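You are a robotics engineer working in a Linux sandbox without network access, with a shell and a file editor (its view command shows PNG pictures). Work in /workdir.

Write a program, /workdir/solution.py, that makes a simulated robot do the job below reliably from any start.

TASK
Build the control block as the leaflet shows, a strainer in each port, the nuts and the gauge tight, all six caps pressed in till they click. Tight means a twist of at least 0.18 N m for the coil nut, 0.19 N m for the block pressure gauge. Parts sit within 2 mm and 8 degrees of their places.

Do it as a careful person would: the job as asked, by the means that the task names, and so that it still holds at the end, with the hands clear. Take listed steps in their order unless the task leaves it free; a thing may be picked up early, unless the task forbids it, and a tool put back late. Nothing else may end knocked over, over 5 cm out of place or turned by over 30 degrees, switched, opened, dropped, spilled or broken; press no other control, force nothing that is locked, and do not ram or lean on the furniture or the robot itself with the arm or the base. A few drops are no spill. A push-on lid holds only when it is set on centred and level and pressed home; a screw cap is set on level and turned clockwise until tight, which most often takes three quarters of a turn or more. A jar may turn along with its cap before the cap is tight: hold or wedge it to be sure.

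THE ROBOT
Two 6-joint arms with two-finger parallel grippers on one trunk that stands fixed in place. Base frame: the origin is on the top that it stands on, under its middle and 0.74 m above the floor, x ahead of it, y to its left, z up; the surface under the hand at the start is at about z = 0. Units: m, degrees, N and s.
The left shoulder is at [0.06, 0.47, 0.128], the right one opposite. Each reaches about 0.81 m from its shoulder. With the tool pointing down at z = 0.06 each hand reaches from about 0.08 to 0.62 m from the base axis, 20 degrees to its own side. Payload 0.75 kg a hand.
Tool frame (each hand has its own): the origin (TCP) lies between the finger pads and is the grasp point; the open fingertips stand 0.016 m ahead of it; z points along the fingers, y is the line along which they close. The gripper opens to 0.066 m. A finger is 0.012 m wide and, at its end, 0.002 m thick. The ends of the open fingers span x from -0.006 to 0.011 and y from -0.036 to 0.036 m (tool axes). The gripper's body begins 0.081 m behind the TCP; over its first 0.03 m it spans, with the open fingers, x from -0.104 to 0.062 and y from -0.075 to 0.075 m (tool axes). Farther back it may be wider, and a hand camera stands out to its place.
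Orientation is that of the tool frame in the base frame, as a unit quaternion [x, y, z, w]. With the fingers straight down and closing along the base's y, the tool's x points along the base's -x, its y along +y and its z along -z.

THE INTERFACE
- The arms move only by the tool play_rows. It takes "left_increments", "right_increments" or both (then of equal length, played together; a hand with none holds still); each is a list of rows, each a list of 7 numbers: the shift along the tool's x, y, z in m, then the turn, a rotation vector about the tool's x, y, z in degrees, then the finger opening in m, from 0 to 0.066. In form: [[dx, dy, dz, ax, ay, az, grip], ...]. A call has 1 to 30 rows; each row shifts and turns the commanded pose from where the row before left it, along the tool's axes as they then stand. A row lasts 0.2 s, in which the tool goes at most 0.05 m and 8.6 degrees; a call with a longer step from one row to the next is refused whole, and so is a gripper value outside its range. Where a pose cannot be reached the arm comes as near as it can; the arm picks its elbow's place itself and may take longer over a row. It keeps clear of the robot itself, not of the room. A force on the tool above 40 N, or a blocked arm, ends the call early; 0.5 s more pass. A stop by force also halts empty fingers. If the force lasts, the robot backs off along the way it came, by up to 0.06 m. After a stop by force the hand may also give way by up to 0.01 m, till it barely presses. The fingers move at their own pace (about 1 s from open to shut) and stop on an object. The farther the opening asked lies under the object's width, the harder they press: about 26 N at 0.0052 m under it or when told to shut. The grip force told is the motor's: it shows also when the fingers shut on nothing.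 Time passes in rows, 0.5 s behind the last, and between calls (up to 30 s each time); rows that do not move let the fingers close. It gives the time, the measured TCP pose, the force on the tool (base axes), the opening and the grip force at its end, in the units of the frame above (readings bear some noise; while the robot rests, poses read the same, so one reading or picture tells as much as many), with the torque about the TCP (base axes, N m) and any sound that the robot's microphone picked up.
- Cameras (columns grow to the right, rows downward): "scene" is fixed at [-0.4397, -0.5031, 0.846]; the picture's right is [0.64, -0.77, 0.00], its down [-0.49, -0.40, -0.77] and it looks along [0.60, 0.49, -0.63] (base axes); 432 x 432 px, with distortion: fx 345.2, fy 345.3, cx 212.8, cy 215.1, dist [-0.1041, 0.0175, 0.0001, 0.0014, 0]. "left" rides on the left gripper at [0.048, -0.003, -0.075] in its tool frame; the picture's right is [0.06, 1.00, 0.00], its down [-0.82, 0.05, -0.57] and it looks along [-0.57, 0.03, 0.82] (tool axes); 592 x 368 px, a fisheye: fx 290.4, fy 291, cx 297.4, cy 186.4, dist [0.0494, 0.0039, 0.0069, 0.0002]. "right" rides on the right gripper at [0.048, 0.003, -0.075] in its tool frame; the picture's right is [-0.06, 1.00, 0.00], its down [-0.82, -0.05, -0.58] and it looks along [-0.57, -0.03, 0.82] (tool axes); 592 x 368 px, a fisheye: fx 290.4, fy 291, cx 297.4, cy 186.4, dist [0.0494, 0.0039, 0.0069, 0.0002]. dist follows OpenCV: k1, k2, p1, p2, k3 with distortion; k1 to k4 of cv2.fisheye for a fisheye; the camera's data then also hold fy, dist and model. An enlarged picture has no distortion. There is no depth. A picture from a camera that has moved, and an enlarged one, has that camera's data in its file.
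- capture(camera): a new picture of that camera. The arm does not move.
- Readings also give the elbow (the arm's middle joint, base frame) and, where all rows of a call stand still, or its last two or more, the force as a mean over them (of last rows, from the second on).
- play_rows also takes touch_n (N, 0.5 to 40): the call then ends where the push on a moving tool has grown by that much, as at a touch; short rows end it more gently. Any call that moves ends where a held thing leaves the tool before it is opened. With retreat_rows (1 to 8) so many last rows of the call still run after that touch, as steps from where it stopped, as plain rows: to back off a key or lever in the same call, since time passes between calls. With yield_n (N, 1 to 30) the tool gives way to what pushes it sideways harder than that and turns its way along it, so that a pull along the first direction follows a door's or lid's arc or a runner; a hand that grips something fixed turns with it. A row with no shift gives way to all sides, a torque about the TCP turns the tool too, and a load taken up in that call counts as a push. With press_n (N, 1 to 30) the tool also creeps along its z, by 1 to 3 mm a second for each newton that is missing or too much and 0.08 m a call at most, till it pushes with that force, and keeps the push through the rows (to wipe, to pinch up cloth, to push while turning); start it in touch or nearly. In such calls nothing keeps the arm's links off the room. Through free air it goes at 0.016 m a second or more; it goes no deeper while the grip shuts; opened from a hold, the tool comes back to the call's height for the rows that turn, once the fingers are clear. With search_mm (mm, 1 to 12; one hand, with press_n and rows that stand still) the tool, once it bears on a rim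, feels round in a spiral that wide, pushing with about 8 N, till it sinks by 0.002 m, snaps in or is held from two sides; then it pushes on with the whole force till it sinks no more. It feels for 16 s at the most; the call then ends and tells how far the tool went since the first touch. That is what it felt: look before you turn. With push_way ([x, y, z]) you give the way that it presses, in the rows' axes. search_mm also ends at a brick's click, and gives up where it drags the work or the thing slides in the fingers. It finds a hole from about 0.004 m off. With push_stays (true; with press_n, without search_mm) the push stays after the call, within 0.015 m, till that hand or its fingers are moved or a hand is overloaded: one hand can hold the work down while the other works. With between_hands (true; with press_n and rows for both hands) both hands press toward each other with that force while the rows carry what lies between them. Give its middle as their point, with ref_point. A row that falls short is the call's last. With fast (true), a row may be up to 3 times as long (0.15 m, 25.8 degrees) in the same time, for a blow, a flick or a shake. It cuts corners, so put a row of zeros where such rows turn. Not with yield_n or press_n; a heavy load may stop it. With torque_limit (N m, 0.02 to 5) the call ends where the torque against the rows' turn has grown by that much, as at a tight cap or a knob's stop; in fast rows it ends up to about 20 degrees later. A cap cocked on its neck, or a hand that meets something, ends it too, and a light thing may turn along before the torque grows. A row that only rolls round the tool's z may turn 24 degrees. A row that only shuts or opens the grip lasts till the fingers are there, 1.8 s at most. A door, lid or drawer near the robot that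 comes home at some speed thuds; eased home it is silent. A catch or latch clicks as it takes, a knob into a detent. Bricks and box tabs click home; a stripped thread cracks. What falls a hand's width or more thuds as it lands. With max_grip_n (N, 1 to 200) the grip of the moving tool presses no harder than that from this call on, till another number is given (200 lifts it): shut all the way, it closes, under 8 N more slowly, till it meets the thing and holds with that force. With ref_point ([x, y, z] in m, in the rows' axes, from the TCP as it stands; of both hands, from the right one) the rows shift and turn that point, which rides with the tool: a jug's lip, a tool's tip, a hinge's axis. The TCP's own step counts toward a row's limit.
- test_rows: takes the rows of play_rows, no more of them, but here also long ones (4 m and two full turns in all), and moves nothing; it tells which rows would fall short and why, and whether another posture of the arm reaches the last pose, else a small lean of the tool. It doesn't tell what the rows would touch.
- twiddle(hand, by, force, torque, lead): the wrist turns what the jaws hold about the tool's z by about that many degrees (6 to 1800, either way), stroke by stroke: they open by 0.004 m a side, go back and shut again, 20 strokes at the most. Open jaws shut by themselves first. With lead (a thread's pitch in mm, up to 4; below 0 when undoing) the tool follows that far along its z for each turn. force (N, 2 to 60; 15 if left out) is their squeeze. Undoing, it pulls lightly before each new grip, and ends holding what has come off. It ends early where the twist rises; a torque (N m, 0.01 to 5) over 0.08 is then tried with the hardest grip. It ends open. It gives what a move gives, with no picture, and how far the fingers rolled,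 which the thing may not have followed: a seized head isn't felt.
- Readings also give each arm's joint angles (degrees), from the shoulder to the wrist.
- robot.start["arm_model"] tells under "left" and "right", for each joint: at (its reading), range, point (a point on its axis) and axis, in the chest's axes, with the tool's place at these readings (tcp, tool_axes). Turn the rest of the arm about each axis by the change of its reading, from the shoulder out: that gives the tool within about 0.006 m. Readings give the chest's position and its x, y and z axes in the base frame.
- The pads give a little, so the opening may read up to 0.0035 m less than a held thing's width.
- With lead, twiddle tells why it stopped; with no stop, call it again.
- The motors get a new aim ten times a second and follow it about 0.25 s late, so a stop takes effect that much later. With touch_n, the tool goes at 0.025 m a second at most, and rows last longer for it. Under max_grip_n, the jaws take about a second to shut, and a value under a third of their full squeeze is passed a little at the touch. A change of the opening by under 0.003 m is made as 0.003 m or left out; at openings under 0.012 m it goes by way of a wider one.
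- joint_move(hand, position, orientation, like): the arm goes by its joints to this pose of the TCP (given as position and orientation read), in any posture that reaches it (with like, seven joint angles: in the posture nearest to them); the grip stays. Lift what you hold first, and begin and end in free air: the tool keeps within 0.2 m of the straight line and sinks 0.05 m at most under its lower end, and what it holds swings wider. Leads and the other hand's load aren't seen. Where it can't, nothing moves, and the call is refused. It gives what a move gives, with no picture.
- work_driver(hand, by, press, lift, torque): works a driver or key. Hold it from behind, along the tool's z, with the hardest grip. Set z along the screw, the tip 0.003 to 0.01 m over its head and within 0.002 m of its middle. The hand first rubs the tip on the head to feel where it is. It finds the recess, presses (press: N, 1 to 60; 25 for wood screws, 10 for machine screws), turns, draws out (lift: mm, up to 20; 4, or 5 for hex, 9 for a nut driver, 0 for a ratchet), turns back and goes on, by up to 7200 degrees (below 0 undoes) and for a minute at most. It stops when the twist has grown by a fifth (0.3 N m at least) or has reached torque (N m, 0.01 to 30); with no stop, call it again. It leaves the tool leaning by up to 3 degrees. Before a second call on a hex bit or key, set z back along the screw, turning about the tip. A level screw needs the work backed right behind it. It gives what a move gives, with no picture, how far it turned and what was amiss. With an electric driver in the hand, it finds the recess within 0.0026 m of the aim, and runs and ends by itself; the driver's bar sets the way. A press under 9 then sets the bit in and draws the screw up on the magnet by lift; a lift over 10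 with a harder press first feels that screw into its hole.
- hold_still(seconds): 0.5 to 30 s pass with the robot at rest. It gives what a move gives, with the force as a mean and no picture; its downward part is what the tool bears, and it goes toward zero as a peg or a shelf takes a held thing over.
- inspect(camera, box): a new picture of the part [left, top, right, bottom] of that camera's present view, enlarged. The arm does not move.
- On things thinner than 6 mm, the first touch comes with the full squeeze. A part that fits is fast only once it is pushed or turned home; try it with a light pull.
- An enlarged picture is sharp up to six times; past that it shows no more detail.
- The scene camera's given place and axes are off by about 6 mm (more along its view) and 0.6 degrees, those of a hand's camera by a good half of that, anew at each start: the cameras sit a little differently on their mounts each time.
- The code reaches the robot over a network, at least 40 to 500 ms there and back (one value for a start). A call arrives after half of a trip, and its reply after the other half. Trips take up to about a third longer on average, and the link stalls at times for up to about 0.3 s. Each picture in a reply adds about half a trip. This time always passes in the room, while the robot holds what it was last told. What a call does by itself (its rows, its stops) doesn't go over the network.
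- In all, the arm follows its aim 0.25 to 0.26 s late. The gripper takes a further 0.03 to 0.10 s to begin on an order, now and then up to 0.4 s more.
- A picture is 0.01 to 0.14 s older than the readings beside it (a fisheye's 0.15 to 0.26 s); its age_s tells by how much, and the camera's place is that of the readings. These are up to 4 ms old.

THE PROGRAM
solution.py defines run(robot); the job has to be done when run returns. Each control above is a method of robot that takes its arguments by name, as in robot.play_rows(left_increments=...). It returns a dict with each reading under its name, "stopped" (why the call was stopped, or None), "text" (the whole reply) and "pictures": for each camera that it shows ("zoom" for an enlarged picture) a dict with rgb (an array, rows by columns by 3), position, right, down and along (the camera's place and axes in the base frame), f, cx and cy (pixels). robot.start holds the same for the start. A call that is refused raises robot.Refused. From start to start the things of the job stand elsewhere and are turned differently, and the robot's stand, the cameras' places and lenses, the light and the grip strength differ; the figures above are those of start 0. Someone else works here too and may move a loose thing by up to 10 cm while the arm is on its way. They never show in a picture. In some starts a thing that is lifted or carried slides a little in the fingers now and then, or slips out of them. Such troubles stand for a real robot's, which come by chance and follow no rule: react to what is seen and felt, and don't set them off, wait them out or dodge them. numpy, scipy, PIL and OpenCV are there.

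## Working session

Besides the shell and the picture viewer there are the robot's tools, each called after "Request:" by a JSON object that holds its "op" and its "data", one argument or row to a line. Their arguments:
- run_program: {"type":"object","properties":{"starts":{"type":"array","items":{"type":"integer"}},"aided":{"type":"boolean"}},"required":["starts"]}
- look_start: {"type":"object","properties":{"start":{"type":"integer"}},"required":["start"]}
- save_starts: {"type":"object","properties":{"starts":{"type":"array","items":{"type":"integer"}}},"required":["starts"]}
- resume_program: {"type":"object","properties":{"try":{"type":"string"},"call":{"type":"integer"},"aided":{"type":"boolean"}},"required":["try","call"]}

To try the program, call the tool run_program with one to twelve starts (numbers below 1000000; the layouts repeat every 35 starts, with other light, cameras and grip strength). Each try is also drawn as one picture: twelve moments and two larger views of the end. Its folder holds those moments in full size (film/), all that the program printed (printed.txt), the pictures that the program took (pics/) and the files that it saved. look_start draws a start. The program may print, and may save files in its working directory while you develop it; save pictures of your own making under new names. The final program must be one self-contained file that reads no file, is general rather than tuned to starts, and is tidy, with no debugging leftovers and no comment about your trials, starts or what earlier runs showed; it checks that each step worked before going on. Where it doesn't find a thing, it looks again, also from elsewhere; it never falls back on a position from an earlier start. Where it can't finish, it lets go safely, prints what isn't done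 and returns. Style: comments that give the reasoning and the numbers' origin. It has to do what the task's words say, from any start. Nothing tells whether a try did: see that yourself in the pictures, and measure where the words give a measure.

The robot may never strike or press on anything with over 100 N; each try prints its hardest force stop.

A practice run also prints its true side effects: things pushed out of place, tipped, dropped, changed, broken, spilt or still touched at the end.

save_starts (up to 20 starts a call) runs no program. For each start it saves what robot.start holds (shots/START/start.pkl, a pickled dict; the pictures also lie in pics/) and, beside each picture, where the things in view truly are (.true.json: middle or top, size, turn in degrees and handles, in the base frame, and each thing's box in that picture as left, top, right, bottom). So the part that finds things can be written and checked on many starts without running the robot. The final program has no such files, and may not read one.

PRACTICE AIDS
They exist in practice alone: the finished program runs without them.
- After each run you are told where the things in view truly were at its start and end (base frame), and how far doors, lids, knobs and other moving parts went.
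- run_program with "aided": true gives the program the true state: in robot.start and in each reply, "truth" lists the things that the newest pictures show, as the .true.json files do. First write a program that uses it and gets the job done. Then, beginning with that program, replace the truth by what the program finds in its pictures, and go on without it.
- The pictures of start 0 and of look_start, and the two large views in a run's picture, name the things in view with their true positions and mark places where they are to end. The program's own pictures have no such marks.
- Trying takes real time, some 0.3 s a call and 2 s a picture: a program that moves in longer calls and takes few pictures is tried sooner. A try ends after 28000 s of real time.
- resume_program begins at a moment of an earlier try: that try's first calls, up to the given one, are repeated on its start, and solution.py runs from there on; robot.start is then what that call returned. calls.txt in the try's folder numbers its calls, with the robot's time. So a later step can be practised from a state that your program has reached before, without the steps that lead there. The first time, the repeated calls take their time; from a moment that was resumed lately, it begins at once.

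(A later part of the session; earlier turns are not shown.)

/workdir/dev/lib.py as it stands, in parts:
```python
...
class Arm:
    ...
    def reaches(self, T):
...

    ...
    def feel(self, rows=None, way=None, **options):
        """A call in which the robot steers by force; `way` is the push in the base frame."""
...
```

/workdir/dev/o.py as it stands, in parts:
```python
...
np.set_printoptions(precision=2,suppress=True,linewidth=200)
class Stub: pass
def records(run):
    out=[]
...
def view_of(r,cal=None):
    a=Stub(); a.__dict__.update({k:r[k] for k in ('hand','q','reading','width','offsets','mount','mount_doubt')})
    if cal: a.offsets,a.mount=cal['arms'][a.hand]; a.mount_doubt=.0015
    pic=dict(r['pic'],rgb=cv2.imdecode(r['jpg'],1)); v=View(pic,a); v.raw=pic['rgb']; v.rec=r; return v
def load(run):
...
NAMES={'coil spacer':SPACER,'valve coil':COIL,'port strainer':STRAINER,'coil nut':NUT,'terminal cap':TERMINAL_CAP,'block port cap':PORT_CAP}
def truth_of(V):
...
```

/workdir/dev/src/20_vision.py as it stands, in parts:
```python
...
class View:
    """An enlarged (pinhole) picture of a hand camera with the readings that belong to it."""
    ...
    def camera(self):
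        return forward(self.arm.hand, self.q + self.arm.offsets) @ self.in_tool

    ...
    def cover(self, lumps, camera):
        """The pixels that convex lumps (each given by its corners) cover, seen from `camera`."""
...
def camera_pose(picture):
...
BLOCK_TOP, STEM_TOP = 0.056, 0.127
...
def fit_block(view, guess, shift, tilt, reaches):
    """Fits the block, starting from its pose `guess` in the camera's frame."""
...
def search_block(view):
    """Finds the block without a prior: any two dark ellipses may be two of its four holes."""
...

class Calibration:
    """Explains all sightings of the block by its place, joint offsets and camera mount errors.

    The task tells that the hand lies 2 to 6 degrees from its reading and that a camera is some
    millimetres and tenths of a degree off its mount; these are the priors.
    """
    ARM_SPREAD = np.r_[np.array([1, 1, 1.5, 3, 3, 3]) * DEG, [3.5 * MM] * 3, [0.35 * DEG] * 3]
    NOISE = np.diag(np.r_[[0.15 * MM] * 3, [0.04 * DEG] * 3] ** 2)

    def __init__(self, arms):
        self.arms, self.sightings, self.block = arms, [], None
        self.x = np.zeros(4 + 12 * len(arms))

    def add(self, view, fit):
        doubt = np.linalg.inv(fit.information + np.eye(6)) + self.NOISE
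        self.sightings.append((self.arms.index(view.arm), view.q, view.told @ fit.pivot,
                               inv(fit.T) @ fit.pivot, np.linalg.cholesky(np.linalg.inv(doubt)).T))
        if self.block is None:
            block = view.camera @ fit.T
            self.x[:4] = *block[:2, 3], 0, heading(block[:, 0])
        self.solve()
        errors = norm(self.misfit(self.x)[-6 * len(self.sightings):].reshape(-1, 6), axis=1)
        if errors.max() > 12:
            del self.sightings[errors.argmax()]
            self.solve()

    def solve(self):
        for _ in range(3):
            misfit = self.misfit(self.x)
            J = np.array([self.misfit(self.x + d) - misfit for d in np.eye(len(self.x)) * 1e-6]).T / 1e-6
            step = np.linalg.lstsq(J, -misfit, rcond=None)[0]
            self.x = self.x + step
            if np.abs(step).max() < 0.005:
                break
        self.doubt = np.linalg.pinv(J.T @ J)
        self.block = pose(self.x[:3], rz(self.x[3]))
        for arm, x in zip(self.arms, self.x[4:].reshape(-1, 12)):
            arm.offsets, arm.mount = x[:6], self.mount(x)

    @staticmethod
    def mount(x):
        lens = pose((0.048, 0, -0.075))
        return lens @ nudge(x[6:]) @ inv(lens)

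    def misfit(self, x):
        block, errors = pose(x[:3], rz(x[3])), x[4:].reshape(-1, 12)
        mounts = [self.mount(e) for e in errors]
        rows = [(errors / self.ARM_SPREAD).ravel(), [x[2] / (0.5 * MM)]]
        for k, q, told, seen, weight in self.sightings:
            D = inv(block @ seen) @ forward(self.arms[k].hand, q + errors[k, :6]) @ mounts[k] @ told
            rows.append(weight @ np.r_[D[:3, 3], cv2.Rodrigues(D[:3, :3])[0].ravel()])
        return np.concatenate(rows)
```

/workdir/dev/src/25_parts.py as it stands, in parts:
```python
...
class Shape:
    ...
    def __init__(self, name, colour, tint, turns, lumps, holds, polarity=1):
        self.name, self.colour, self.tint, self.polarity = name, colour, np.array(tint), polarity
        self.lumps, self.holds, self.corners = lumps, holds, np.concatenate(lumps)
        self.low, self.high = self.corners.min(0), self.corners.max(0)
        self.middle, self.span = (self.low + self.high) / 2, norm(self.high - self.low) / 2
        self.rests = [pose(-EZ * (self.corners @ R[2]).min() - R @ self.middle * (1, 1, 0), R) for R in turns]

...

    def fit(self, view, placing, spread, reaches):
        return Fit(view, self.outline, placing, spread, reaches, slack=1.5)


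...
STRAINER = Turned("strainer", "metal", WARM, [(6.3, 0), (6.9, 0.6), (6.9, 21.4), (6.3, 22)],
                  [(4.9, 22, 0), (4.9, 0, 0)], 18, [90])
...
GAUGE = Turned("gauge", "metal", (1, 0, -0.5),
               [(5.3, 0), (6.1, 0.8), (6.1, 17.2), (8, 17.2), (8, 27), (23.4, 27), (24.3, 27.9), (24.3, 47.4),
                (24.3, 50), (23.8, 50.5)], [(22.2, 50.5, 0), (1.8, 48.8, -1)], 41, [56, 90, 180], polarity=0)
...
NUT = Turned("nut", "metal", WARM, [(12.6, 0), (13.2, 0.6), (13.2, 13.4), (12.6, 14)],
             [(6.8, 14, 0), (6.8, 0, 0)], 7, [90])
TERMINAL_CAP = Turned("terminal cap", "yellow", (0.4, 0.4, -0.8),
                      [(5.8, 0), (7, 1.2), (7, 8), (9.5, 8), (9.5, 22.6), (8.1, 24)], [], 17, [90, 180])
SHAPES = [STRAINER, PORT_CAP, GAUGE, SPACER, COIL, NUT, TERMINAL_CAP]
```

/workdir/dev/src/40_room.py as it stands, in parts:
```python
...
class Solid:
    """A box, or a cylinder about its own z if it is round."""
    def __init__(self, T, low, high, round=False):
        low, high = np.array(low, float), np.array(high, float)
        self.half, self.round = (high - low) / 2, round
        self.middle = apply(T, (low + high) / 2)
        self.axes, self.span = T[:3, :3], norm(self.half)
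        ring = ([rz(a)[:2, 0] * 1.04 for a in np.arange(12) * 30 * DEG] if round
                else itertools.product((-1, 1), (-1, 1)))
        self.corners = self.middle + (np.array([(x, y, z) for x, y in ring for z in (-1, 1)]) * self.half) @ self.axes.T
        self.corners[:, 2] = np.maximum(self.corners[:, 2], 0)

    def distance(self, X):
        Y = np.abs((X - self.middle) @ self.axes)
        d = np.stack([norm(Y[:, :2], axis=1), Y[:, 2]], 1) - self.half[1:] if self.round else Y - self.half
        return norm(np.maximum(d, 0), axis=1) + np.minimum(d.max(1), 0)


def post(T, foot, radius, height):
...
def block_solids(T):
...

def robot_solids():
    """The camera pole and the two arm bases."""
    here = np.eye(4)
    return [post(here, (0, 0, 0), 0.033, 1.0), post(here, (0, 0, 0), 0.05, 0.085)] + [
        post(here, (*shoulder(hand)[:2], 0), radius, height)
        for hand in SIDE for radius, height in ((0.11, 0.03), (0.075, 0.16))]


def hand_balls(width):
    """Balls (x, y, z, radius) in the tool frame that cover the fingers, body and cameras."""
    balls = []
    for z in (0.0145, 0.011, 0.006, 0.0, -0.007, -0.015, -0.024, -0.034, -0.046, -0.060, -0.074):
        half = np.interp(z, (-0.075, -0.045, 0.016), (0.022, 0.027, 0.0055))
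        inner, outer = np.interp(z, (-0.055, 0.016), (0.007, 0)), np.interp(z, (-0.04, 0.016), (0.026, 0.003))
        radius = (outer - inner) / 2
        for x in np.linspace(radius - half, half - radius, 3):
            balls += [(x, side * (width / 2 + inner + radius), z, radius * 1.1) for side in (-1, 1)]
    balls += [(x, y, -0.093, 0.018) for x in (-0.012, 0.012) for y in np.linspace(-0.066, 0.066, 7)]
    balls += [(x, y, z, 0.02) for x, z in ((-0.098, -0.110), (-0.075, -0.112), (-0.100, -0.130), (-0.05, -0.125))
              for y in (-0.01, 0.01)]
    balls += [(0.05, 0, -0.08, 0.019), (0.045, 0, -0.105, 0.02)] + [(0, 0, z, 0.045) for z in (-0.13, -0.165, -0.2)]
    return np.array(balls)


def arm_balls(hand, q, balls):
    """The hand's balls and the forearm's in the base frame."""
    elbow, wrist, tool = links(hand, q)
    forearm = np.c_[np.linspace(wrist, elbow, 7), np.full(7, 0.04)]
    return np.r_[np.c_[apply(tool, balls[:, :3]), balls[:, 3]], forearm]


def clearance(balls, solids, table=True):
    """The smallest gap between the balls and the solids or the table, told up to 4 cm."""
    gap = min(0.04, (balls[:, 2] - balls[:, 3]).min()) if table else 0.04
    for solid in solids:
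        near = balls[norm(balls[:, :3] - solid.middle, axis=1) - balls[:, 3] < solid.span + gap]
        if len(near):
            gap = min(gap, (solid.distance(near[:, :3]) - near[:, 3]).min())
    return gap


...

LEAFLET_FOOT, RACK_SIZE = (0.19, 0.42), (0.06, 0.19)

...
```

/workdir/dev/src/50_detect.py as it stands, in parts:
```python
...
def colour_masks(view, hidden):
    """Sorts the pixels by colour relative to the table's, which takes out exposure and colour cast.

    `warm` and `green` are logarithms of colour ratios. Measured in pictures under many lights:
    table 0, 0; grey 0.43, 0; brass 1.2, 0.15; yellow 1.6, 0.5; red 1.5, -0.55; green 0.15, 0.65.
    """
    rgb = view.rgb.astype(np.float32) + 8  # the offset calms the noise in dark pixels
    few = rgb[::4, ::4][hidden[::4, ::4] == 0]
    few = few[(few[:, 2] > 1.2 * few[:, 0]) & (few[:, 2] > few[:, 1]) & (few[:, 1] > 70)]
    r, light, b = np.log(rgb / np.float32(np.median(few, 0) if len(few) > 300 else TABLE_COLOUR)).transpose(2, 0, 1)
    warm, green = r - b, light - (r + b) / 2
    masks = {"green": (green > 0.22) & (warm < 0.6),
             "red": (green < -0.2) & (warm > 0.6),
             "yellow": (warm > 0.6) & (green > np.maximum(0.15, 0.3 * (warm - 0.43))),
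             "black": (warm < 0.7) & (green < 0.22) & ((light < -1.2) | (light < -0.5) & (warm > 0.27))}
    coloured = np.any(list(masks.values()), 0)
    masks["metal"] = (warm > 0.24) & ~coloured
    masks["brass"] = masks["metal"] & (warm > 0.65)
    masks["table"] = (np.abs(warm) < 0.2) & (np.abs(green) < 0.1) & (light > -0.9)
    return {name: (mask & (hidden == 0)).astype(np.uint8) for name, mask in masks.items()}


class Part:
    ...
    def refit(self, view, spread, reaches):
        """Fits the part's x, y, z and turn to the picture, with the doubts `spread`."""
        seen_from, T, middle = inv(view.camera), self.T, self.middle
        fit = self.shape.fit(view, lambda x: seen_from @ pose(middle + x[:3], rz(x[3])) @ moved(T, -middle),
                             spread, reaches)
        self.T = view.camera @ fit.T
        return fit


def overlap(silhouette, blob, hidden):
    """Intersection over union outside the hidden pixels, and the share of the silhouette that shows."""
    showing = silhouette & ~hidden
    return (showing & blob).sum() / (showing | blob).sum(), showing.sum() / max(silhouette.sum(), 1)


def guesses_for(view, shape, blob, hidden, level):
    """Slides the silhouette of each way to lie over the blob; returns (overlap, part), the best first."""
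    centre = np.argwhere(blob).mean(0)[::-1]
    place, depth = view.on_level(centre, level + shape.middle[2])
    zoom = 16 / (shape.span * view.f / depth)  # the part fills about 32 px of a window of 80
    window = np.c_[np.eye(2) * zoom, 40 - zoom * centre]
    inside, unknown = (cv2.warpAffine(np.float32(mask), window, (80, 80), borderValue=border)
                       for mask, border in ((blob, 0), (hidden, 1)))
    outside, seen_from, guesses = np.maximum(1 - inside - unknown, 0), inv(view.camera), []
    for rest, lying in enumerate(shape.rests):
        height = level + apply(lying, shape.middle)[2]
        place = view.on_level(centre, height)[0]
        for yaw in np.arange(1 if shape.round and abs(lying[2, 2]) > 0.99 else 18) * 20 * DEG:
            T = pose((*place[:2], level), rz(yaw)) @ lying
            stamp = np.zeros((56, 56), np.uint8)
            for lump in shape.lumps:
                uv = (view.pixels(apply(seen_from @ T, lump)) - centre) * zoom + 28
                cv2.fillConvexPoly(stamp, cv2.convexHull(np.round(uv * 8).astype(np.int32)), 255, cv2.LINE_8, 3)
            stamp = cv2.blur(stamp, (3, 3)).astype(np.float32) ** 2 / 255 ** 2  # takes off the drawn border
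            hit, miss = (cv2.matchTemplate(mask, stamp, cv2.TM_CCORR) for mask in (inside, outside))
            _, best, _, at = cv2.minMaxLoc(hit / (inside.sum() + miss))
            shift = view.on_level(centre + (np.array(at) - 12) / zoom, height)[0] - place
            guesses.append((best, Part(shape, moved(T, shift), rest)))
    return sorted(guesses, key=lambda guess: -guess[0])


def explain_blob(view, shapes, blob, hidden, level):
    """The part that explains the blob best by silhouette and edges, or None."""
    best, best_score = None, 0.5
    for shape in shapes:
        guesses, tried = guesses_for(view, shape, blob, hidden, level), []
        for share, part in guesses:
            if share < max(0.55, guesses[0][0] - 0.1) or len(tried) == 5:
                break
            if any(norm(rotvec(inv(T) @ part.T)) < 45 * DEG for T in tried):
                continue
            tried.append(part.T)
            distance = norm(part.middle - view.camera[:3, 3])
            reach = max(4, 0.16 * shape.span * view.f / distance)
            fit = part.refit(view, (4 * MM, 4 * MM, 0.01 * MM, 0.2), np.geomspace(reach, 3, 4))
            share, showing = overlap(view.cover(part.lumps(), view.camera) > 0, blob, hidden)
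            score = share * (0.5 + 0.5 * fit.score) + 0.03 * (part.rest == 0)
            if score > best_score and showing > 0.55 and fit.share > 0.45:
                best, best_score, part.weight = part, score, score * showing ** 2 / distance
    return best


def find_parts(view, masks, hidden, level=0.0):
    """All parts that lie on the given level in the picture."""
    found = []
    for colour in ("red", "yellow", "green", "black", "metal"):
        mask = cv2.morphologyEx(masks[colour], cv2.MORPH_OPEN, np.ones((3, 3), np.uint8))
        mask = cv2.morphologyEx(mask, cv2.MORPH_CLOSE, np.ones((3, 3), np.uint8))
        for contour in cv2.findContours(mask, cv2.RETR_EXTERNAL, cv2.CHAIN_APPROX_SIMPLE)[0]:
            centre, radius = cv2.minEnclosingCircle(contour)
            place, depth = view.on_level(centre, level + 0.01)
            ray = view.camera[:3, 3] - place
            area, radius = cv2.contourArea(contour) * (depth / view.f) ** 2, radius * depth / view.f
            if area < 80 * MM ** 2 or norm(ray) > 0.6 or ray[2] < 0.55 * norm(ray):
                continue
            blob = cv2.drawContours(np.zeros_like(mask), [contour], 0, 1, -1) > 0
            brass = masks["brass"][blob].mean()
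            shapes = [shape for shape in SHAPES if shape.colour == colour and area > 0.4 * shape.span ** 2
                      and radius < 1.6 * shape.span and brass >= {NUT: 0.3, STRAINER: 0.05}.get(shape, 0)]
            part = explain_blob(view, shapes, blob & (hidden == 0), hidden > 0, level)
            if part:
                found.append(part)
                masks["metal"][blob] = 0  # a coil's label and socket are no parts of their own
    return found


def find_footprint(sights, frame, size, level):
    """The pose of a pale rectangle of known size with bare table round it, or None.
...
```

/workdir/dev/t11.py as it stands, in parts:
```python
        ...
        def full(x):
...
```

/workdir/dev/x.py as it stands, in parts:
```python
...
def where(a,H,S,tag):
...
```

```bash
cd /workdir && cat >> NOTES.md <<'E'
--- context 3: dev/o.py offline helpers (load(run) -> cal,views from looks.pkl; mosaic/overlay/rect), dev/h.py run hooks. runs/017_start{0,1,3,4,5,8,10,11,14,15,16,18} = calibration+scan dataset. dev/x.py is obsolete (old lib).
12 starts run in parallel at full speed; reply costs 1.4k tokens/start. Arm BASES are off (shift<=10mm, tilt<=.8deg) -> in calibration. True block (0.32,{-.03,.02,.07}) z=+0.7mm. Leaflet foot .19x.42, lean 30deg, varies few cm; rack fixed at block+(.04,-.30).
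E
cd dev && cat > src/10_geom.py <<'E'
import functools
import itertools

import cv2
import numpy as np
from scipy.ndimage import gaussian_filter1d
from scipy.sparse.csgraph import dijkstra
from scipy.spatial.transform import Rotation

MM = 0.001
DEG = np.pi / 180
EX, EY, EZ = np.eye(3)
norm = np.linalg.norm


class Setback(Exception):
    """A step did not go as planned; the caller looks again and retries."""


# ---------------------------------------------------------------- poses (4 x 4 matrices, or stacks of them)

def about(axis, angle):
    i, j = (axis + 1) % 3, (axis + 2) % 3
    R = np.zeros(np.shape(angle) + (3, 3))
    R[..., axis, axis] = 1
    R[..., i, i] = R[..., j, j] = np.cos(angle)
    R[..., j, i] = np.sin(angle)
    R[..., i, j] = -R[..., j, i]
    return R


rx, ry, rz = (functools.partial(about, axis) for axis in range(3))


def turn(rotvec):
    return cv2.Rodrigues(np.array(rotvec, float))[0]


def rotvec(R):
    return Rotation.from_matrix(R[:3, :3]).as_rotvec()


def pose(p=(0, 0, 0), R=np.eye(3)):
    T = np.zeros(max(np.shape(p)[:-1], R.shape[:-2]) + (4, 4))
    T[..., :3, :3], T[..., :3, 3], T[..., 3, 3] = R, p, 1
    return T


def inv(T):
    return pose(-T[:3, 3] @ T[:3, :3], T[:3, :3].T)


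def apply(T, X):
    return np.asarray(X) @ T[:3, :3].T + T[:3, 3]


def nudge(x):
    """The pose made of a shift x[:3] and a rotation vector x[3:]."""
    return pose(x[:3], turn(x[3:]))


def offset(A, B):
    """Shift and rotation vector that lead from pose A to pose B, in A's axes."""
    D = inv(A) @ B
    return np.r_[D[:3, 3], rotvec(D)]


def moved(T, shift):
    return pose(T[..., :3, 3] + shift, T[..., :3, :3])


def pivoted(point, motion):
    """The motion, made about `point` instead of the origin."""
    return pose(point) @ motion @ pose(-np.asarray(point))


def unit(v):
    return np.asarray(v) / (norm(v, axis=-1, keepdims=True) + 1e-12)


def angle_between(a, b):
    return np.arccos(np.clip(unit(a) @ unit(b), -1, 1))


def swing(a, b):
    """The shortest rotation that takes direction a to direction b."""
    return turn(unit(np.cross(a, b)) * angle_between(a, b))


def heading(v):
    return np.arctan2(v[..., 1], v[..., 0])


def wrap(a):
    return (a + np.pi) % (2 * np.pi) - np.pi


def downward(yaw, lean=0.0):
    """Fingers down; the camera looks towards `yaw`, and `lean` tips the fingers that way too."""
    return rz(yaw) @ ry(np.pi - lean)


# ---------------------------------------------------------------- arm kinematics
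# Link lengths and joint ranges are those of robot.start["arm_model"]. The ranges keep a margin,
# and keep the elbow and the wrist from stretching out straight.

SIDE = {"left": -1.0, "right": 1.0}
UPPER_ARM, UPPER_ARM_BEND, FOREARM, HAND = 0.30592, 11.248 * DEG, 0.29986, 0.19972
JOINT_LOW = np.array([-170, -100, 19, -110, 12, -171]) * DEG
JOINT_HIGH = np.array([170, 68, 174, 110, 123, 171]) * DEG


def shoulder(hand):
    return np.array([0.06, -0.47 * SIDE[hand], 0.128])


def links(hand, q):
    """Elbow, wrist and tool pose for the joint angles q."""
    q = np.asarray(q).T
    waist = rz(q[0])
    elbow = shoulder(hand) + (waist @ ry(q[1] + UPPER_ARM_BEND))[..., 2] * UPPER_ARM
    fore = waist @ ry(q[1] + q[2])
    wrist = elbow + fore[..., 2] * FOREARM
    R = fore @ rz(q[3]) @ ry(q[4]) @ rz(q[5])
    return elbow, wrist, pose(wrist + R[..., 2] * HAND, R)


def forward(hand, q):
    return links(hand, q)[2]


def inverse(hand, T):
    """Joint angles (elbow up) for a tool pose; a stretched arm if it is out of reach."""
    w = T[..., :3, 3] - T[..., :3, 2] * HAND - shoulder(hand)
    bend = np.arccos(np.clip(((w * w).sum(-1) - UPPER_ARM ** 2 - FOREARM ** 2) / (2 * UPPER_ARM * FOREARM), -1, 1))
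    lift = (np.arctan2(norm(w[..., :2], axis=-1), w[..., 2])
            - np.arctan2(FOREARM * np.sin(bend), UPPER_ARM + FOREARM * np.cos(bend)))
    M = ry(-lift - bend) @ rz(-heading(w)) @ T[..., :3, :3]
    return np.stack([heading(w), lift - UPPER_ARM_BEND, bend + UPPER_ARM_BEND, heading(M[..., 2]),
                     np.arccos(np.clip(M[..., 2, 2], -1, 1)), np.arctan2(M[..., 2, 1], -M[..., 2, 0])], -1)
E
python3 - <<'E'
p='src/20_vision.py'; s=open(p).read()
s=s.replace("return forward(self.arm.hand, self.q + self.arm.offsets) @ self.in_tool","return self.arm.tool_at(self.q) @ self.in_tool")
s=s[:s.index("class Calibration:")]+'''class Calibration:
    """Explains all sightings of the block by its place and by errors in each arm.

    The task tells that a hand lies some millimetres and 2 to 6 degrees from its reading, and that
    a camera is a little off its mount. An offset in each joint, of the camera and of the arm's
    base account for that to about 0.2 mm; ARM_SPREAD is how large these are expected to be.
    """
    ARM_SPREAD = np.r_[np.array([1, 1, 1.5, 3, 3, 3]) * DEG, [3.5 * MM] * 3, [0.35 * DEG] * 3,
                       [5 * MM, 5 * MM, 2.5 * MM], [0.45 * DEG] * 2]
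    NOISE = np.diag(np.r_[[0.15 * MM] * 3, [0.04 * DEG] * 3] ** 2)
    FOOT = 0.7 * MM  # the origin of the block's outline lies that far over the table

    def __init__(self, arms):
        self.arms, self.sightings, self.block = arms, [], None
        self.x = np.zeros(3 + len(self.ARM_SPREAD) * len(arms))

    def add(self, view, fit):
        doubt = np.linalg.inv(fit.information + np.eye(6)) + self.NOISE
        self.sightings.append((view.arm, view.q, view.told @ fit.pivot,
                               inv(fit.T) @ fit.pivot, np.linalg.cholesky(np.linalg.inv(doubt)).T))
        if self.block is None:
            block = view.camera @ fit.T
            self.x[:3] = *block[:2, 3], heading(block[:, 0])
        errors = norm(self.solve()[-6 * len(self.sightings):].reshape(-1, 6), axis=1)
        if errors.max() > 12:  # far beyond the noise: that outline was fitted wrongly
            del self.sightings[errors.argmax()]
            self.solve()

    def solve(self):
        for _ in range(4):
            misfit = self.misfit(self.x)
            J = np.array([self.misfit(self.x + d) - misfit for d in np.eye(len(self.x)) * 1e-6]).T / 1e-6
            step = np.linalg.lstsq(J, -misfit, rcond=None)[0]
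            self.x = self.x + step
            if np.abs(step).max() < 0.003:
                break
        return self.misfit(self.x)

    def misfit(self, x):
        """Hands the errors x to the arms and returns how badly they fit the priors and sightings."""
        self.block, errors = pose((*x[:2], self.FOOT), rz(x[2])), x[3:].reshape(len(self.arms), -1)
        for arm, error in zip(self.arms, errors):
            arm.offsets, arm.mount = error[:6], pivoted(arm.lens[:3, 3], nudge(error[6:12]))
            arm.base = pivoted(shoulder(arm.hand) * (1, 1, 0), nudge(np.r_[error[12:], 0]))
        rows = [(errors / self.ARM_SPREAD).ravel()]
        for arm, q, told, seen, weight in self.sightings:
            D = inv(self.block @ seen) @ arm.tool_at(q) @ arm.mount @ told
            rows.append(weight @ np.r_[D[:3, 3], cv2.Rodrigues(D[:3, :3])[0].ravel()])
        return np.concatenate(rows)
'''
open(p,'w').write(s)

p='src/25_parts.py'; s=open(p).read()
s=s.replace("""    def fit(self, view, placing""","""    def spins(self, rest):
        \"\"\"Whether the part looks the same however it is turned about the vertical.\"\"\"
        return self.round and abs(self.rests[rest][2, 2]) > 0.99

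    def fit(self, view, placing""")
open(p,'w').write(s)

p='src/50_detect.py'; s=open(p).read()
s=s.replace("np.arange(1 if shape.round and abs(lying[2, 2]) > 0.99 else 18)","np.arange(1 if shape.spins(rest) else 18)")
s=s.replace("seen_from @ pose(middle + x[:3], rz(x[3])) @ moved(T, -middle),\n                             spread, reaches)","seen_from @ pivoted(middle, pose(x[:3], rz(x[3]))) @ T, spread, reaches)")
a=s.index("def overlap("); b=s.index("def guesses_for")
s=s[:a].rstrip()+'''

    def showing(self, view, hidden):
        """The pixels of the part's silhouette that are not hidden, and their share of the whole."""
        silhouette = view.cover(self.lumps(), view.camera) > 0
        Y = apply(inv(view.camera) @ self.T, self.shape.corners)
        if Y[:, 2].min() < 0.01 or not silhouette.any():
            return silhouette, 0.0
        uv = np.float32(view.pixels(Y))
        framed, whole = (cv2.contourArea(cv2.convexHull(corners)) for corners in (uv.clip(0, view.size - 1), uv))
        pixels = silhouette & (hidden == 0)
        return pixels, framed / whole * pixels.sum() / silhouette.sum()


'''+s[b:]
s=s.replace("""            share, showing = overlap(view.cover(part.lumps(), view.camera) > 0, blob, hidden)
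            score = share * (0.5 + 0.5 * fit.score) + 0.03 * (part.rest == 0)
            if score > best_score and showing > 0.55 and fit.share > 0.45:
                best, best_score, part.weight = part, score, score * showing ** 2 / distance
    return best
""","""            pixels, showing = part.showing(view, hidden)
            score = (pixels & blob).sum() / (pixels | blob).sum() * (0.5 + 0.5 * fit.score) + 0.03 * (part.rest == 0)
            if score > best_score and fit.share > 0.45:
                # A half-hidden part is easily taken for another one, or for lying another way.
                part.weight = (score * showing) ** 3 / distance
                best, best_score = part if showing > 0.6 else None, score
    return best
""")
s=s.replace("""    masks["metal"] = (warm > 0.24) & ~coloured
    masks["brass"] = masks["metal"] & (warm > 0.65)
""","""    masks["brass"] = (warm > 0.65) & ~coloured
    masks["metal"] = (warm > 0.24) & ~coloured | masks["yellow"]  # overexposed brass looks yellow
""")
s=s.replace("""                      and radius < 1.6 * shape.span and brass >= {NUT: 0.3, STRAINER: 0.05}.get(shape, 0)]""","""                      and radius < 1.6 * shape.span and {NUT: brass > 0.25, STRAINER: 0.05 < brass < 0.75}.get(shape, True)]""")
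s=s.replace("""                found.append(part)
                masks["metal"][blob] = 0  # a coil's label and socket are no parts of their own
""","""                found.append(part)
""")
s=s.replace("explain_blob(view, shapes, blob & (hidden == 0), hidden > 0, level)","explain_blob(view, shapes, blob & (hidden == 0), hidden, level)")
open(p,'w').write(s)
E
cat > src/30_arm.py <<'E'
# ---------------------------------------------------------------- one arm

OPEN = 0.066
WIDE_VIEW = (126, 0, 466, 340)  # the part of a hand camera's picture that the gripper's body leaves free


class Arm:
    """Moves one arm to true poses. `q`, `reading` and `aim` are in the robot's own, uncorrected terms."""

    # Friction makes each joint stop short of its aim, so the aim has to lie this far beyond it on
    # the way down and on the way up. These are measured values to start from; learn() keeps them up.
    LAG = np.array([[-0.3, -1.6, -0.7, -0.1, -0.15, -0.3], [0.3, -0.2, 0.0, 0.1, 0.15, 0.3]]) * DEG
    FINE = np.array([0.05, 0.1, 0.1, 0.1, 0.15, 0.4]) * DEG  # a joint that moves less has no clear way

    def __init__(self, robot, hand):
        self.robot, self.hand, self.lag = robot, hand, self.LAG.copy()
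        self.offsets, self.base, self.mount, self.mount_doubt = np.zeros(6), np.eye(4), np.eye(4), 5 * MM
        self.load = None  # the part in the fingers, with its pose in the tool frame
        self.sounds = []
        self.read(robot.start)
        self.aim, self.grip = self.reading, OPEN
        picture = robot.start["pictures"][hand]
        self.lens = inv(self.reading) @ camera_pose(picture)
        self.focal, self.centre = picture["f"], np.array([picture["cx"], picture["cy"]])
        self.frame = np.array(picture["rgb"].shape[1::-1])

    def read(self, reply):
        def get(name):
            return reply[f"{self.hand}_{name}"]
        self.reading = pose(get("position"), Rotation.from_quat(get("orientation")).as_matrix())
        self.q, self.angles, self.width = inverse(self.hand, self.reading), get("joint angles"), get("gripper_width")
        self.twist = -np.array(get("wrist_torque")) @ self.reading[:3, 2]  # against a clockwise turn
        self.sounds += [line for line in reply.get("text", "").splitlines() if "heard" in line]

    def tool_at(self, q):
        return self.base @ forward(self.hand, q + self.offsets)

    @property
    def tool(self):
        return self.tool_at(self.q)

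    def joints_for(self, T):
        return inverse(self.hand, inv(self.base) @ T) - self.offsets

    def allows(self, q):
        return ((q > JOINT_LOW) & (q < JOINT_HIGH)).all(-1) & (q[..., 2] + self.offsets[2] > JOINT_LOW[2])

    def look(self, point=None, radius=0.06):
        """A wide view, or one that is enlarged to show `radius` around a point."""
        box = WIDE_VIEW
        if point is not None:
            Y = apply(inv(self.tool @ self.mount @ self.lens), point)
            half = np.clip(self.focal * radius / norm(Y), 60, 170)
            middle = self.centre + self.focal * angle_between(Y, EZ) * unit(Y[:2])  # a fisheye maps angles
            middle = np.clip(middle, half, self.frame - half)
            box = np.r_[middle - half, middle + half]
        reply = self.robot.inspect(camera=self.hand, box=[int(edge) for edge in box])
        self.read(reply)
        return View(reply["pictures"]["zoom"], self)

    def send(self, rows, **options):
        """Plays rows; returns why the robot stopped early, if it did."""
        reply = self.robot.play_rows(**{f"{self.hand}_increments": rows}, **options)
        self.read(reply)
        return reply["stopped"]

    def play(self, aims):
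        for first in range(0, len(aims), 30):
            rows = []
            for aim in aims[first:first + 30]:
                step = offset(self.aim, aim)
                rows.append([*map(float, step[:3]), *map(float, step[3:] / DEG), self.grip])
                self.aim = aim
            stopped = self.send(rows)
            if stopped:
                self.sync()
                raise Setback(stopped)

    def set_grip(self, width):
        self.grip = float(np.clip(width, 0, OPEN))
        self.play([self.aim])

    def sync(self):
        """Makes the robot's commanded pose known again, after a stop or a call that steers by feel."""
        self.aim = forward(self.hand, self.lagged(self.q, 0))
        try:
            self.read(self.robot.joint_move(hand=self.hand, position=self.aim[:3, 3].tolist(), like=self.angles,
                                            orientation=Rotation.from_matrix(self.aim[:3, :3]).as_quat().tolist()))
        except self.robot.Refused:
            self.aim = self.reading  # such calls leave it at the measured pose

    def lagged(self, target, way):
        """The joint aim that brings the joints to `target` when they come from the side `way`."""
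        return target + self.lag.mean(0) + (self.lag[1] - self.lag[0]) / 2 * way

    def learn(self, way, target):
        short = np.clip(target - self.q, -0.6 * DEG, 0.6 * DEG)
        self.lag += 0.8 * short * np.array([way < 0, way > 0])
        self.lag = np.clip(self.lag, self.LAG - 1.5 * DEG, self.LAG + 1.5 * DEG)
        crossed = np.maximum(self.lag[0] - self.lag[1], 0) / 2
        self.lag += [-crossed, crossed]

    def steps(self, waypoints, stride=0.035):
        """Aims along straight joint-space legs, each within a row's limits, easing in and out."""
        path = np.array([inverse(self.hand, self.aim), *waypoints])
        path[:, 2] = np.maximum(path[:, 2], UPPER_ARM_BEND + 4 * DEG)
        fine = np.concatenate([np.linspace(a, b, 12)[:-1] for a, b in zip(path, path[1:])] + [path[-1:]])
        tools = forward(self.hand, fine)
        cost = [offset(a, b) for a, b in zip(tools, tools[1:])]
        cost = np.r_[0, np.cumsum([max(norm(c[:3]) / stride, norm(c[3:]) / (7 * DEG)) + 1e-9 for c in cost])]
        marks = np.linspace(0, cost[-1], int(np.ceil(cost[-1])) + 1)
        if len(marks) > 2:
            marks = np.sort(np.r_[marks, marks[1] / 3, marks[-1] - marks[1] / 3])
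        aims = list(forward(self.hand, np.transpose([np.interp(marks[1:], cost, column) for column in fine.T])))
        return aims + aims[-1:]

    def follow(self, waypoints):
        path = [self.q, *waypoints]
        self.play(self.steps([self.lagged(b, np.clip((b - a) / DEG, -1, 1)) for a, b in zip(path, path[1:])]))

    def glide(self, T, step=0.012, free=True):
        """Moves the tool along a straight line to T; if it ends in free air, the lag is learnt from it."""
        start, target = self.tool, self.joints_for(T)
        count = int(np.ceil(norm(T[:3, 3] - start[:3, 3]) / step + 1e-9))
        way = np.clip((target - self.q) / self.FINE, -1, 1)
        line = [self.joints_for(start @ nudge(offset(start, T) * k / count)) for k in range(1, count + 1)]
        self.play(self.steps([self.lagged(q, way) for q in line], step * 1.01))
        if free:
            self.learn(np.where(np.abs(way) == 1, way, 0), target)

    def rise(self, height):
        """Lifts the tool straight up, as far towards `height` as the arm reaches."""
        heights = np.linspace(height, 0, 10)
        self.glide(moved(self.tool, EZ * heights[self.allows(self.joints_for(
            moved(self.tool, EZ * heights[:, None]))).argmax()]))

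    def settle(self, T, tolerance, rise, point=(0, 0, 0), tries=8):
        """Corrects by the readings until the tool's `point` is where the pose T would put it.

        The wrist joints jump by some 0.4 degrees when they break loose, so they only serve the
        orientation, and as few as possible of the three smoother joints make up the position.
        Returns what is still missing.
        """
        for _ in range(tries):
            now = self.tool
            miss, askew = apply(T, point) - apply(now, point), norm(offset(now, T)[3:]) > 1.2 * DEG
            if norm(miss[:2]) < tolerance and abs(miss[2]) < rise and not askew:
                break
            if askew or norm(miss) > 0.012:
                step = self.joints_for(T) - self.q
            else:
                J = np.array([apply(self.tool_at(self.q + d), point) - apply(now, point)
                              for d in np.eye(6)[:3] * 1e-4]).T / 1e-4
                weight = np.array([1, 1, min(1, tolerance / rise)])
                for joints in ([0], [2], [1], [0, 2], [0, 1], [1, 2], [0, 1, 2]):
                    A, step = J[:, joints] * weight[:, None], np.zeros(6)
                    step[joints] = np.linalg.solve(A.T @ A + 1e-4 * np.eye(len(joints)), A.T @ (miss * weight))
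                    if norm((miss - J @ step[:3]) * weight) < 0.5 * tolerance:
                        break
            way, target = np.sign(step), self.q + step
            self.play(self.steps([np.where(way == 0, inverse(self.hand, self.aim), self.lagged(target, way))]))
            self.learn(way, target)
        return apply(T, point) - apply(self.tool, point)

    def press(self, force, seconds=0.4, **options):
        """Lets the robot push down by feel, along the true vertical."""
        here, lower = (forward(self.hand, self.joints_for(moved(self.tool, -EZ * depth))) for depth in (0, 0.01))
        way = unit(lower[:3, 3] - here[:3, 3]) @ self.aim[:3, :3]
        stopped = self.send([[0, 0, 0, 0, 0, 0, self.grip]] * round(seconds / 0.2),
                            press_n=force, push_way=way.tolist(), **options)
        self.sync()
        return stopped

    def roll(self, by, step=22 * DEG, **options):
        """Turns the last joint alone, clockwise as seen from behind; returns why it stopped early."""
        count = int(np.ceil(abs(by) / step))
        stopped = self.send([[0, 0, 0, 0, 0, float(by / count / DEG), self.grip]] * count, **options)
        self.aim = self.aim @ pose(R=rz(by))
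        if stopped:
            self.sync()
        return stopped
E
python3 - <<'E'
p='src/40_room.py'; s=open(p).read()
tail=s[s.index("LEAFLET_FOOT, RACK_SIZE"):]
s=s[:s.index("def robot_solids")]+tail.rstrip()+'''


def robot_solids():
    """The camera pole and the two arm bases, 5 mm stouter than they are, as no picture has placed them."""
    here = np.eye(4)
    return [post(here, (0, 0, 0), 0.036, 1.0), post(here, (0, 0, 0), 0.055, 0.085)] + [
        post(here, (*shoulder(hand)[:2], 0), radius, height)
        for hand in SIDE for radius, height in ((0.113, 0.02), (0.075, 0.16))]


def finger_balls(width):
    """Balls (x, y, z, radius) in the tool frame that cover the fingers."""
    balls = []
    for z in (0.0145, 0.011, 0.006, 0.0, -0.007, -0.015, -0.024, -0.034, -0.046, -0.060, -0.074):
        half = np.interp(z, (-0.075, -0.045, 0.016), (0.022, 0.027, 0.0055))
        inner, outer = np.interp(z, (-0.055, 0.016), (0.007, 0)), np.interp(z, (-0.04, 0.016), (0.026, 0.003))
        radius = (outer - inner) / 2
        for x in np.linspace(radius - half, half - radius, 3):
            balls += [(x, side * (width / 2 + inner + radius), z, radius * 1.1) for side in (-1, 1)]
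    return np.array(balls)


# The fingers' rail, the bracket on the -x side, the camera on the +x side and the wrist.
BODY_BALLS = np.array(
    [(x, y, -0.093, 0.018) for x in (-0.012, 0.012) for y in np.linspace(-0.066, 0.066, 7)]
    + [(x, y, z, 0.02) for x, z in ((-0.098, -0.110), (-0.075, -0.112), (-0.100, -0.130), (-0.05, -0.125))
       for y in (-0.01, 0.01)]
    + [(0.05, 0, -0.08, 0.019), (0.045, 0, -0.105, 0.02)] + [(0, 0, z, 0.045) for z in (-0.13, -0.165, -0.2)])


def clearance(arm, q, balls, solids):
    """For each row of joint angles, the least gap (up to 4 cm) of the forearm and the tool's balls to the solids."""
    elbow, wrist, tool = links(arm.hand, q + arm.offsets)
    X = np.concatenate([balls[:, :3] @ tool[:, :3, :3].swapaxes(1, 2) + tool[:, None, :3, 3],
                        np.linspace(wrist, elbow, 7, axis=1)], 1)
    X, radius = apply(arm.base, X), np.r_[balls[:, 3], [0.04] * 7]
    low, high = (X - radius[:, None]).min(1) - 0.04, (X + radius[:, None]).max(1) + 0.04
    gap = np.full(len(q), 0.04)
    for solid in solids:
        near = ((low < solid.high) & (high > solid.low)).all(1)
        if near.any():
            gap[near] = np.minimum(gap[near], (solid.distance(X[near]) - radius).min(1))
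    return gap


def level_slab(top):
    return Solid(np.eye(4), (-2, -2, -1), (2, 2, top))


def within_reach(arm, T):
    """T, with the fingers leaned away from the shoulder as little as makes it reachable."""
    across = unit(np.cross(T[:3, 3] - shoulder(arm.hand), EZ))
    for lean in np.arange(0, 60, 3) * DEG:
        leaned = pose(T[:3, 3], turn(across * lean) @ T[:3, :3])
        q = arm.joints_for(leaned)
        if q[2] > JOINT_LOW[2] + 8 * DEG and q[4] < JOINT_HIGH[4] - 2 * DEG:
            return leaned
    return T


LEVERS = np.array([0.6, 0.6, 0.45, 0.2, 0.25, 0.12])  # metres that a radian of each joint moves the hand at most


def plan_route(arm, goal, solids, balls):
    """Joint waypoints from here to the pose `goal`: the shortest free way through a set of way stations.

    The arm trails its aim by up to about 15 mm, so the margin is 18 mm once the ends are left.
    """
    ends = np.array([arm.q, arm.joints_for(goal)])
    if not arm.allows(ends[1]):
        raise Setback("a pose is out of reach")
    snug = clearance(arm, ends, balls, solids) - 2 * MM

    def free(q):
        away = np.abs(q[:, None] - ends) @ LEVERS
        margin = np.minimum((snug + 0.1 * np.maximum(away - 0.03, 0)).min(1), 0.018)
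        return clearance(arm, q, balls, solids) >= margin

    def passable(a, b):
        return free(np.linspace(a, b, 2 + int(np.abs(b - a) @ LEVERS / 0.012))).all()

    if passable(*ends):
        return [ends[1]]
    stations = [arm.joints_for(within_reach(arm, moved(T, EZ * height)))
                for T in (arm.tool, goal) for height in (0.025, 0.05, 0.08, 0.12, 0.17, 0.23)]
    for x, y, z in itertools.product((0.18, 0.27, 0.38), (0.12, 0.25, 0.4), (0.11, 0.19, 0.28)):
        q = arm.joints_for(within_reach(arm, pose((x, -y * SIDE[arm.hand], z), downward(0))))
        stations += [np.r_[q[:5], roll] for roll in (*ends[:, 5], 0)]
    stations = np.array(stations)
    stations = np.r_[ends, stations[arm.allows(stations) & free(stations)]]
    length, checked = norm((stations[:, None] - stations) * LEVERS, axis=2) + 0.02, set()
    for _ in range(400):  # legs are checked only when the shortest way wants them
        previous, route = dijkstra(length, indices=0, return_predecessors=True)[1], [1]
        while route[0] > 0:
            route.insert(0, previous[route[0]])
        if route[0] < 0:
            break
        for leg in set(zip(route, route[1:])) - checked:
            checked.add(leg)
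            if not passable(*stations[list(leg)]):
                length[leg] = length[leg[::-1]] = np.inf
        if np.isfinite(length[route[:-1], route[1:]]).all():
            return list(stations[route[1:]])
    raise Setback("no free way for the arm")
'''
s=s.replace("""        self.axes, self.span = T[:3, :3], norm(self.half)
""","""        self.axes = T[:3, :3]
""")
s=s.replace("""        self.corners[:, 2] = np.maximum(self.corners[:, 2], 0)
""","""        self.low, self.high = self.corners.min(0), self.corners.max(0)
        self.corners[:, 2] = np.maximum(self.corners[:, 2], 0)  # what lies under the table hides nothing
""")
s=s.replace("""        d = np.stack([norm(Y[:, :2], axis=1), Y[:, 2]], 1) - self.half[1:] if self.round else Y - self.half
        return norm(np.maximum(d, 0), axis=1) + np.minimum(d.max(1), 0)""","""        if self.round:
            d = [np.hypot(Y[..., 0], Y[..., 1]) - self.half[0], Y[..., 2] - self.half[2]]
        else:
            d = [Y[..., k] - self.half[k] for k in range(3)]
        return np.sqrt(sum(np.maximum(e, 0) ** 2 for e in d)) + np.minimum(np.maximum.reduce(d), 0)""")
open(p,'w').write(s)
E
cat > src/60_bench.py <<'E'
# ---------------------------------------------------------------- the bench: what is where, and getting about

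def looking_at(point, yaw, lean, distance):
    """The tool pose that has `point` in the camera's free field, 18 degrees off the fingers' way."""
    R = downward(yaw, lean)
    return pose(point - R @ (0.048 - distance * np.sin(18 * DEG), 0, distance * np.cos(18 * DEG) - 0.075), R)


def stock(shape):
    """How many of these the leaflet calls for."""
    return 1 if shape is GAUGE else 3


class Bench:
    """The two arms and all that is known about the things on the table."""

    # Looks at the block for the left arm (mirrored for the right): y on the block, yaw, lean, distance.
    # They turn each wrist joint through most of its range, which tells the joints' offsets apart.
    CALIBRATION_LOOKS = ((0.03, -60, 0, 0.27), (0.05, 0, 0, 0.22), (0.06, 80, 0, 0.22), (0.07, 30, 25, 0.22),
                         (0.08, -60, -25, 0.22), (0, -60, 25, 0.25), (0.06, -150, 20, 0.23),
                         (0.06, -200, 0, 0.21), (0.04, -90, 0, 0.19), (0.10, -60, -10, 0.36))

    def __init__(self, robot):
        self.arms = [Arm(robot, hand) for hand in SIDE]
        self.calibration = Calibration(self.arms)
        self.fixtures, self.loose, self.fitted = robot_solids(), [], []
        self.unexplored = [level_slab(0.13)]  # until it has been looked at, all that is low may be taken
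        self.out, self.wide, self.tried = set(self.arms), {}, set()

    @property
    def block(self):
        return self.calibration.block

    def solids(self, but=None):
        return self.fixtures + self.unexplored + [
            solid for part in self.loose + self.fitted if part is not but for solid in part.solids()]

    def go(self, arm, T, grip=None):
        """Takes an arm to the pose T, once the other one is out of the way."""
        for other in self.out - {arm}:
            self.park(other)
        self.out.add(arm)
        self.travel(arm, T, arm.grip if grip is None else grip)

    def park(self, arm):
        self.travel(arm, pose((0.3, -0.47 * SIDE[arm.hand], 0.3), downward(0)), arm.grip)
        self.out.discard(arm)

    def travel(self, arm, T, grip):
        balls = np.r_[finger_balls(max(grip, arm.width)), BODY_BALLS]
        if arm.load:
            box = list(itertools.product(*np.linspace(arm.load.shape.low, arm.load.shape.high, 3).T))
            balls = np.r_[balls, np.c_[apply(arm.load.T, box), np.zeros(len(box))]]
        # With the margin, the slab keeps the hand over any part that someone may have moved meanwhile.
        route = plan_route(arm, T, self.solids() + [level_slab(0.04)], balls)
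        arm.grip = grip
        arm.follow(route)

    # ---- learning the arms' errors and the place of the block

    def calibrate(self):
        """Finds the block and views it from many sides with each hand; returns the views."""
        for arm in self.arms:
            arm.sync()
        self.find_block()
        # The leaflet's stand has not been seen yet; it would be beyond the block.
        self.unexplored = [Solid(self.block, (0.16, -0.3, 0), (0.4, 0.3, 0.3))]
        views = []
        for arm in self.arms:
            k, good = -SIDE[arm.hand], 0
            for n, (y, yaw, lean, distance) in enumerate(self.CALIBRATION_LOOKS * 2):
                again = n >= len(self.CALIBRATION_LOOKS)
                if again and good >= 7:
                    break
                self.fixtures = robot_solids() + block_solids(self.block)
                T = looking_at(apply(self.block, (0, y * k, BLOCK_TOP)), (yaw - 20 * again) * DEG * k,
                               lean * DEG, distance + 0.03 * again)
                try:
                    self.go(arm, within_reach(arm, T))
                except Setback:
                    continue
                view = self.wide[arm] = arm.look()
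                fit = search_block(view) or fit_block(view, inv(view.camera) @ self.block, 0.005, 0.02, (14, 10, 6, 3, 2))
                if fit.share > 0.6 and fit.count > 80:
                    self.calibration.add(view, fit)
                    good += 1
                views.append(view)
            if good < 5:
                raise Setback(f"the {arm.hand} hand does not see the block well enough")
            arm.mount_doubt = 1.5 * MM
        self.fixtures = robot_solids() + block_solids(self.block)
        return views

    def find_block(self):
        """Looks over the ground that both arms reach, then farther afield."""
        for (x, y), arm in itertools.product(((0.32, 0.05), (0.25, 0), (0.32, 0.2), (0.2, 0.2), (0.4, 0.1)), self.arms):
            k = -SIDE[arm.hand]
            try:
                self.go(arm, within_reach(arm, looking_at(np.array([x, y * k, BLOCK_TOP]), -60 * DEG * k, 0, 0.28)))
            except Setback:
                continue
            view = arm.look()
            fit = search_block(view)
            if fit:
                self.calibration.add(view, fit)
                return
        raise Setback("the block is nowhere to be seen")

    # ---- looking over the table

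    def hidden(self, view, camera=None):
        """The pixels in which the fingers or known things stand, with a border for what is not exact."""
        lumps = [solid.corners for solid in self.fixtures] + [lump for part in self.fitted for lump in part.lumps()]
        mask = view.hidden | view.cover(lumps, view.camera if camera is None else camera)
        return cv2.dilate(mask, np.ones((5, 5), np.uint8))

    def cells(self, step):
        """Places on the table that an arm can get at."""
        X = np.array([(x, y, 0) for x in np.arange(-0.03, 0.63, step) for y in np.arange(-0.6, 0.61, step)])
        X = X[np.min([norm(X - shoulder(hand), axis=1) for hand in SIDE], 0) < 0.68]
        return X[np.min([solid.distance(X) for solid in self.fixtures], 0) > 0.008]

    def in_sight(self, view, camera, cells):
        """On which cells a part would be seen whole, and not too much aslant."""
        hidden = np.pad(self.hidden(view, camera)[::4, ::4], 1, constant_values=1)
        hidden = cv2.dilate(hidden, np.ones((7, 7), np.uint8))
        seen = unit(camera[:3, 3] - cells)[:, 2] > np.cos(42 * DEG)
        for z in (0, 0.03):
            Y = np.maximum(apply(inv(camera), cells + EZ * z), (-9, -9, MM))
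            at = np.clip(view.pixels(Y) / 4 + 1, 0, len(hidden) - 1).astype(int)
            seen &= hidden[at[:, 1], at[:, 0]] == 0
        return seen

    def scan(self, cells, interest, distance=0.32):
        """Yields wide views, each time the one that shows the most unseen interest for the least travel."""
        options, solids, balls = [], self.solids(), np.r_[finger_balls(OPEN), BODY_BALLS]
        twist = np.random.default_rng(len(self.tried)).uniform(0, 45) * DEG  # a new search looks from new sides
        for arm, x, y in itertools.product(self.arms, (0.05, 0.18, 0.31, 0.44, 0.55), (0, 0.12, 0.25, 0.38, 0.5)):
            for yaw in np.arange(8) * 45 * DEG + twist:
                T = within_reach(arm, looking_at(np.array([x, -y * SIDE[arm.hand], 0]), yaw, -10 * DEG, distance))
                q, view = arm.joints_for(T), self.wide[arm]
                if arm.allows(q) and clearance(arm, q[None], balls, solids) > 0.025:
                    options.append((arm, T, q, self.in_sight(view, T @ view.in_tool, cells)))
        while options:
            gains = [interest[seen].sum() / (1 + 2 * (arm not in self.out) + np.abs(q - arm.q).max() / 2)
                     for arm, _, q, seen in options]
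            arm, T, q, seen = options.pop(int(np.argmax(gains)))
            if interest[seen].sum() < 2:
                return
            self.tried.add(q.tobytes())
            try:
                self.go(arm, T, OPEN)
            except Setback:
                continue
            view = arm.look()
            interest = interest * ~self.in_sight(view, view.camera, cells)
            yield view

    def survey(self, views):
        """Completes the calibration's views to a map of the leaflet, the rack and the parts."""
        cells = self.cells(0.025)
        unseen = ~np.any([self.in_sight(view, view.camera, cells) for view in views], 0)
        views = views + list(itertools.islice(self.scan(cells, unseen * 1.0), 16))
        for size, level, solids in ((LEAFLET_FOOT, 0, leaflet_solids), (RACK_SIZE, 0.01, rack_solids)):
            T = find_footprint(((view, colour_masks(view, self.hidden(view))) for view in views), self.block, size, level)
            if T is not None:
                self.fixtures += solids(T)
                if size == LEAFLET_FOOT:
                    self.unexplored = []
        for view in views:
            self.update(view)

    def missing(self, shape):
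        known = self.loose + self.fitted + [arm.load for arm in self.arms if arm.load]
        return stock(shape) - sum(part.shape is shape for part in known)

    def search(self, shapes, near=None):
        """Looks over the table until none of these shapes is missing, first round the point `near`."""
        cells = self.cells(0.02)
        interest = np.ones(len(cells))
        if near is not None:
            interest += 200 * np.exp(-norm((cells - near)[:, :2], axis=1) / 0.05)
        views = self.scan(cells, interest, 0.28)
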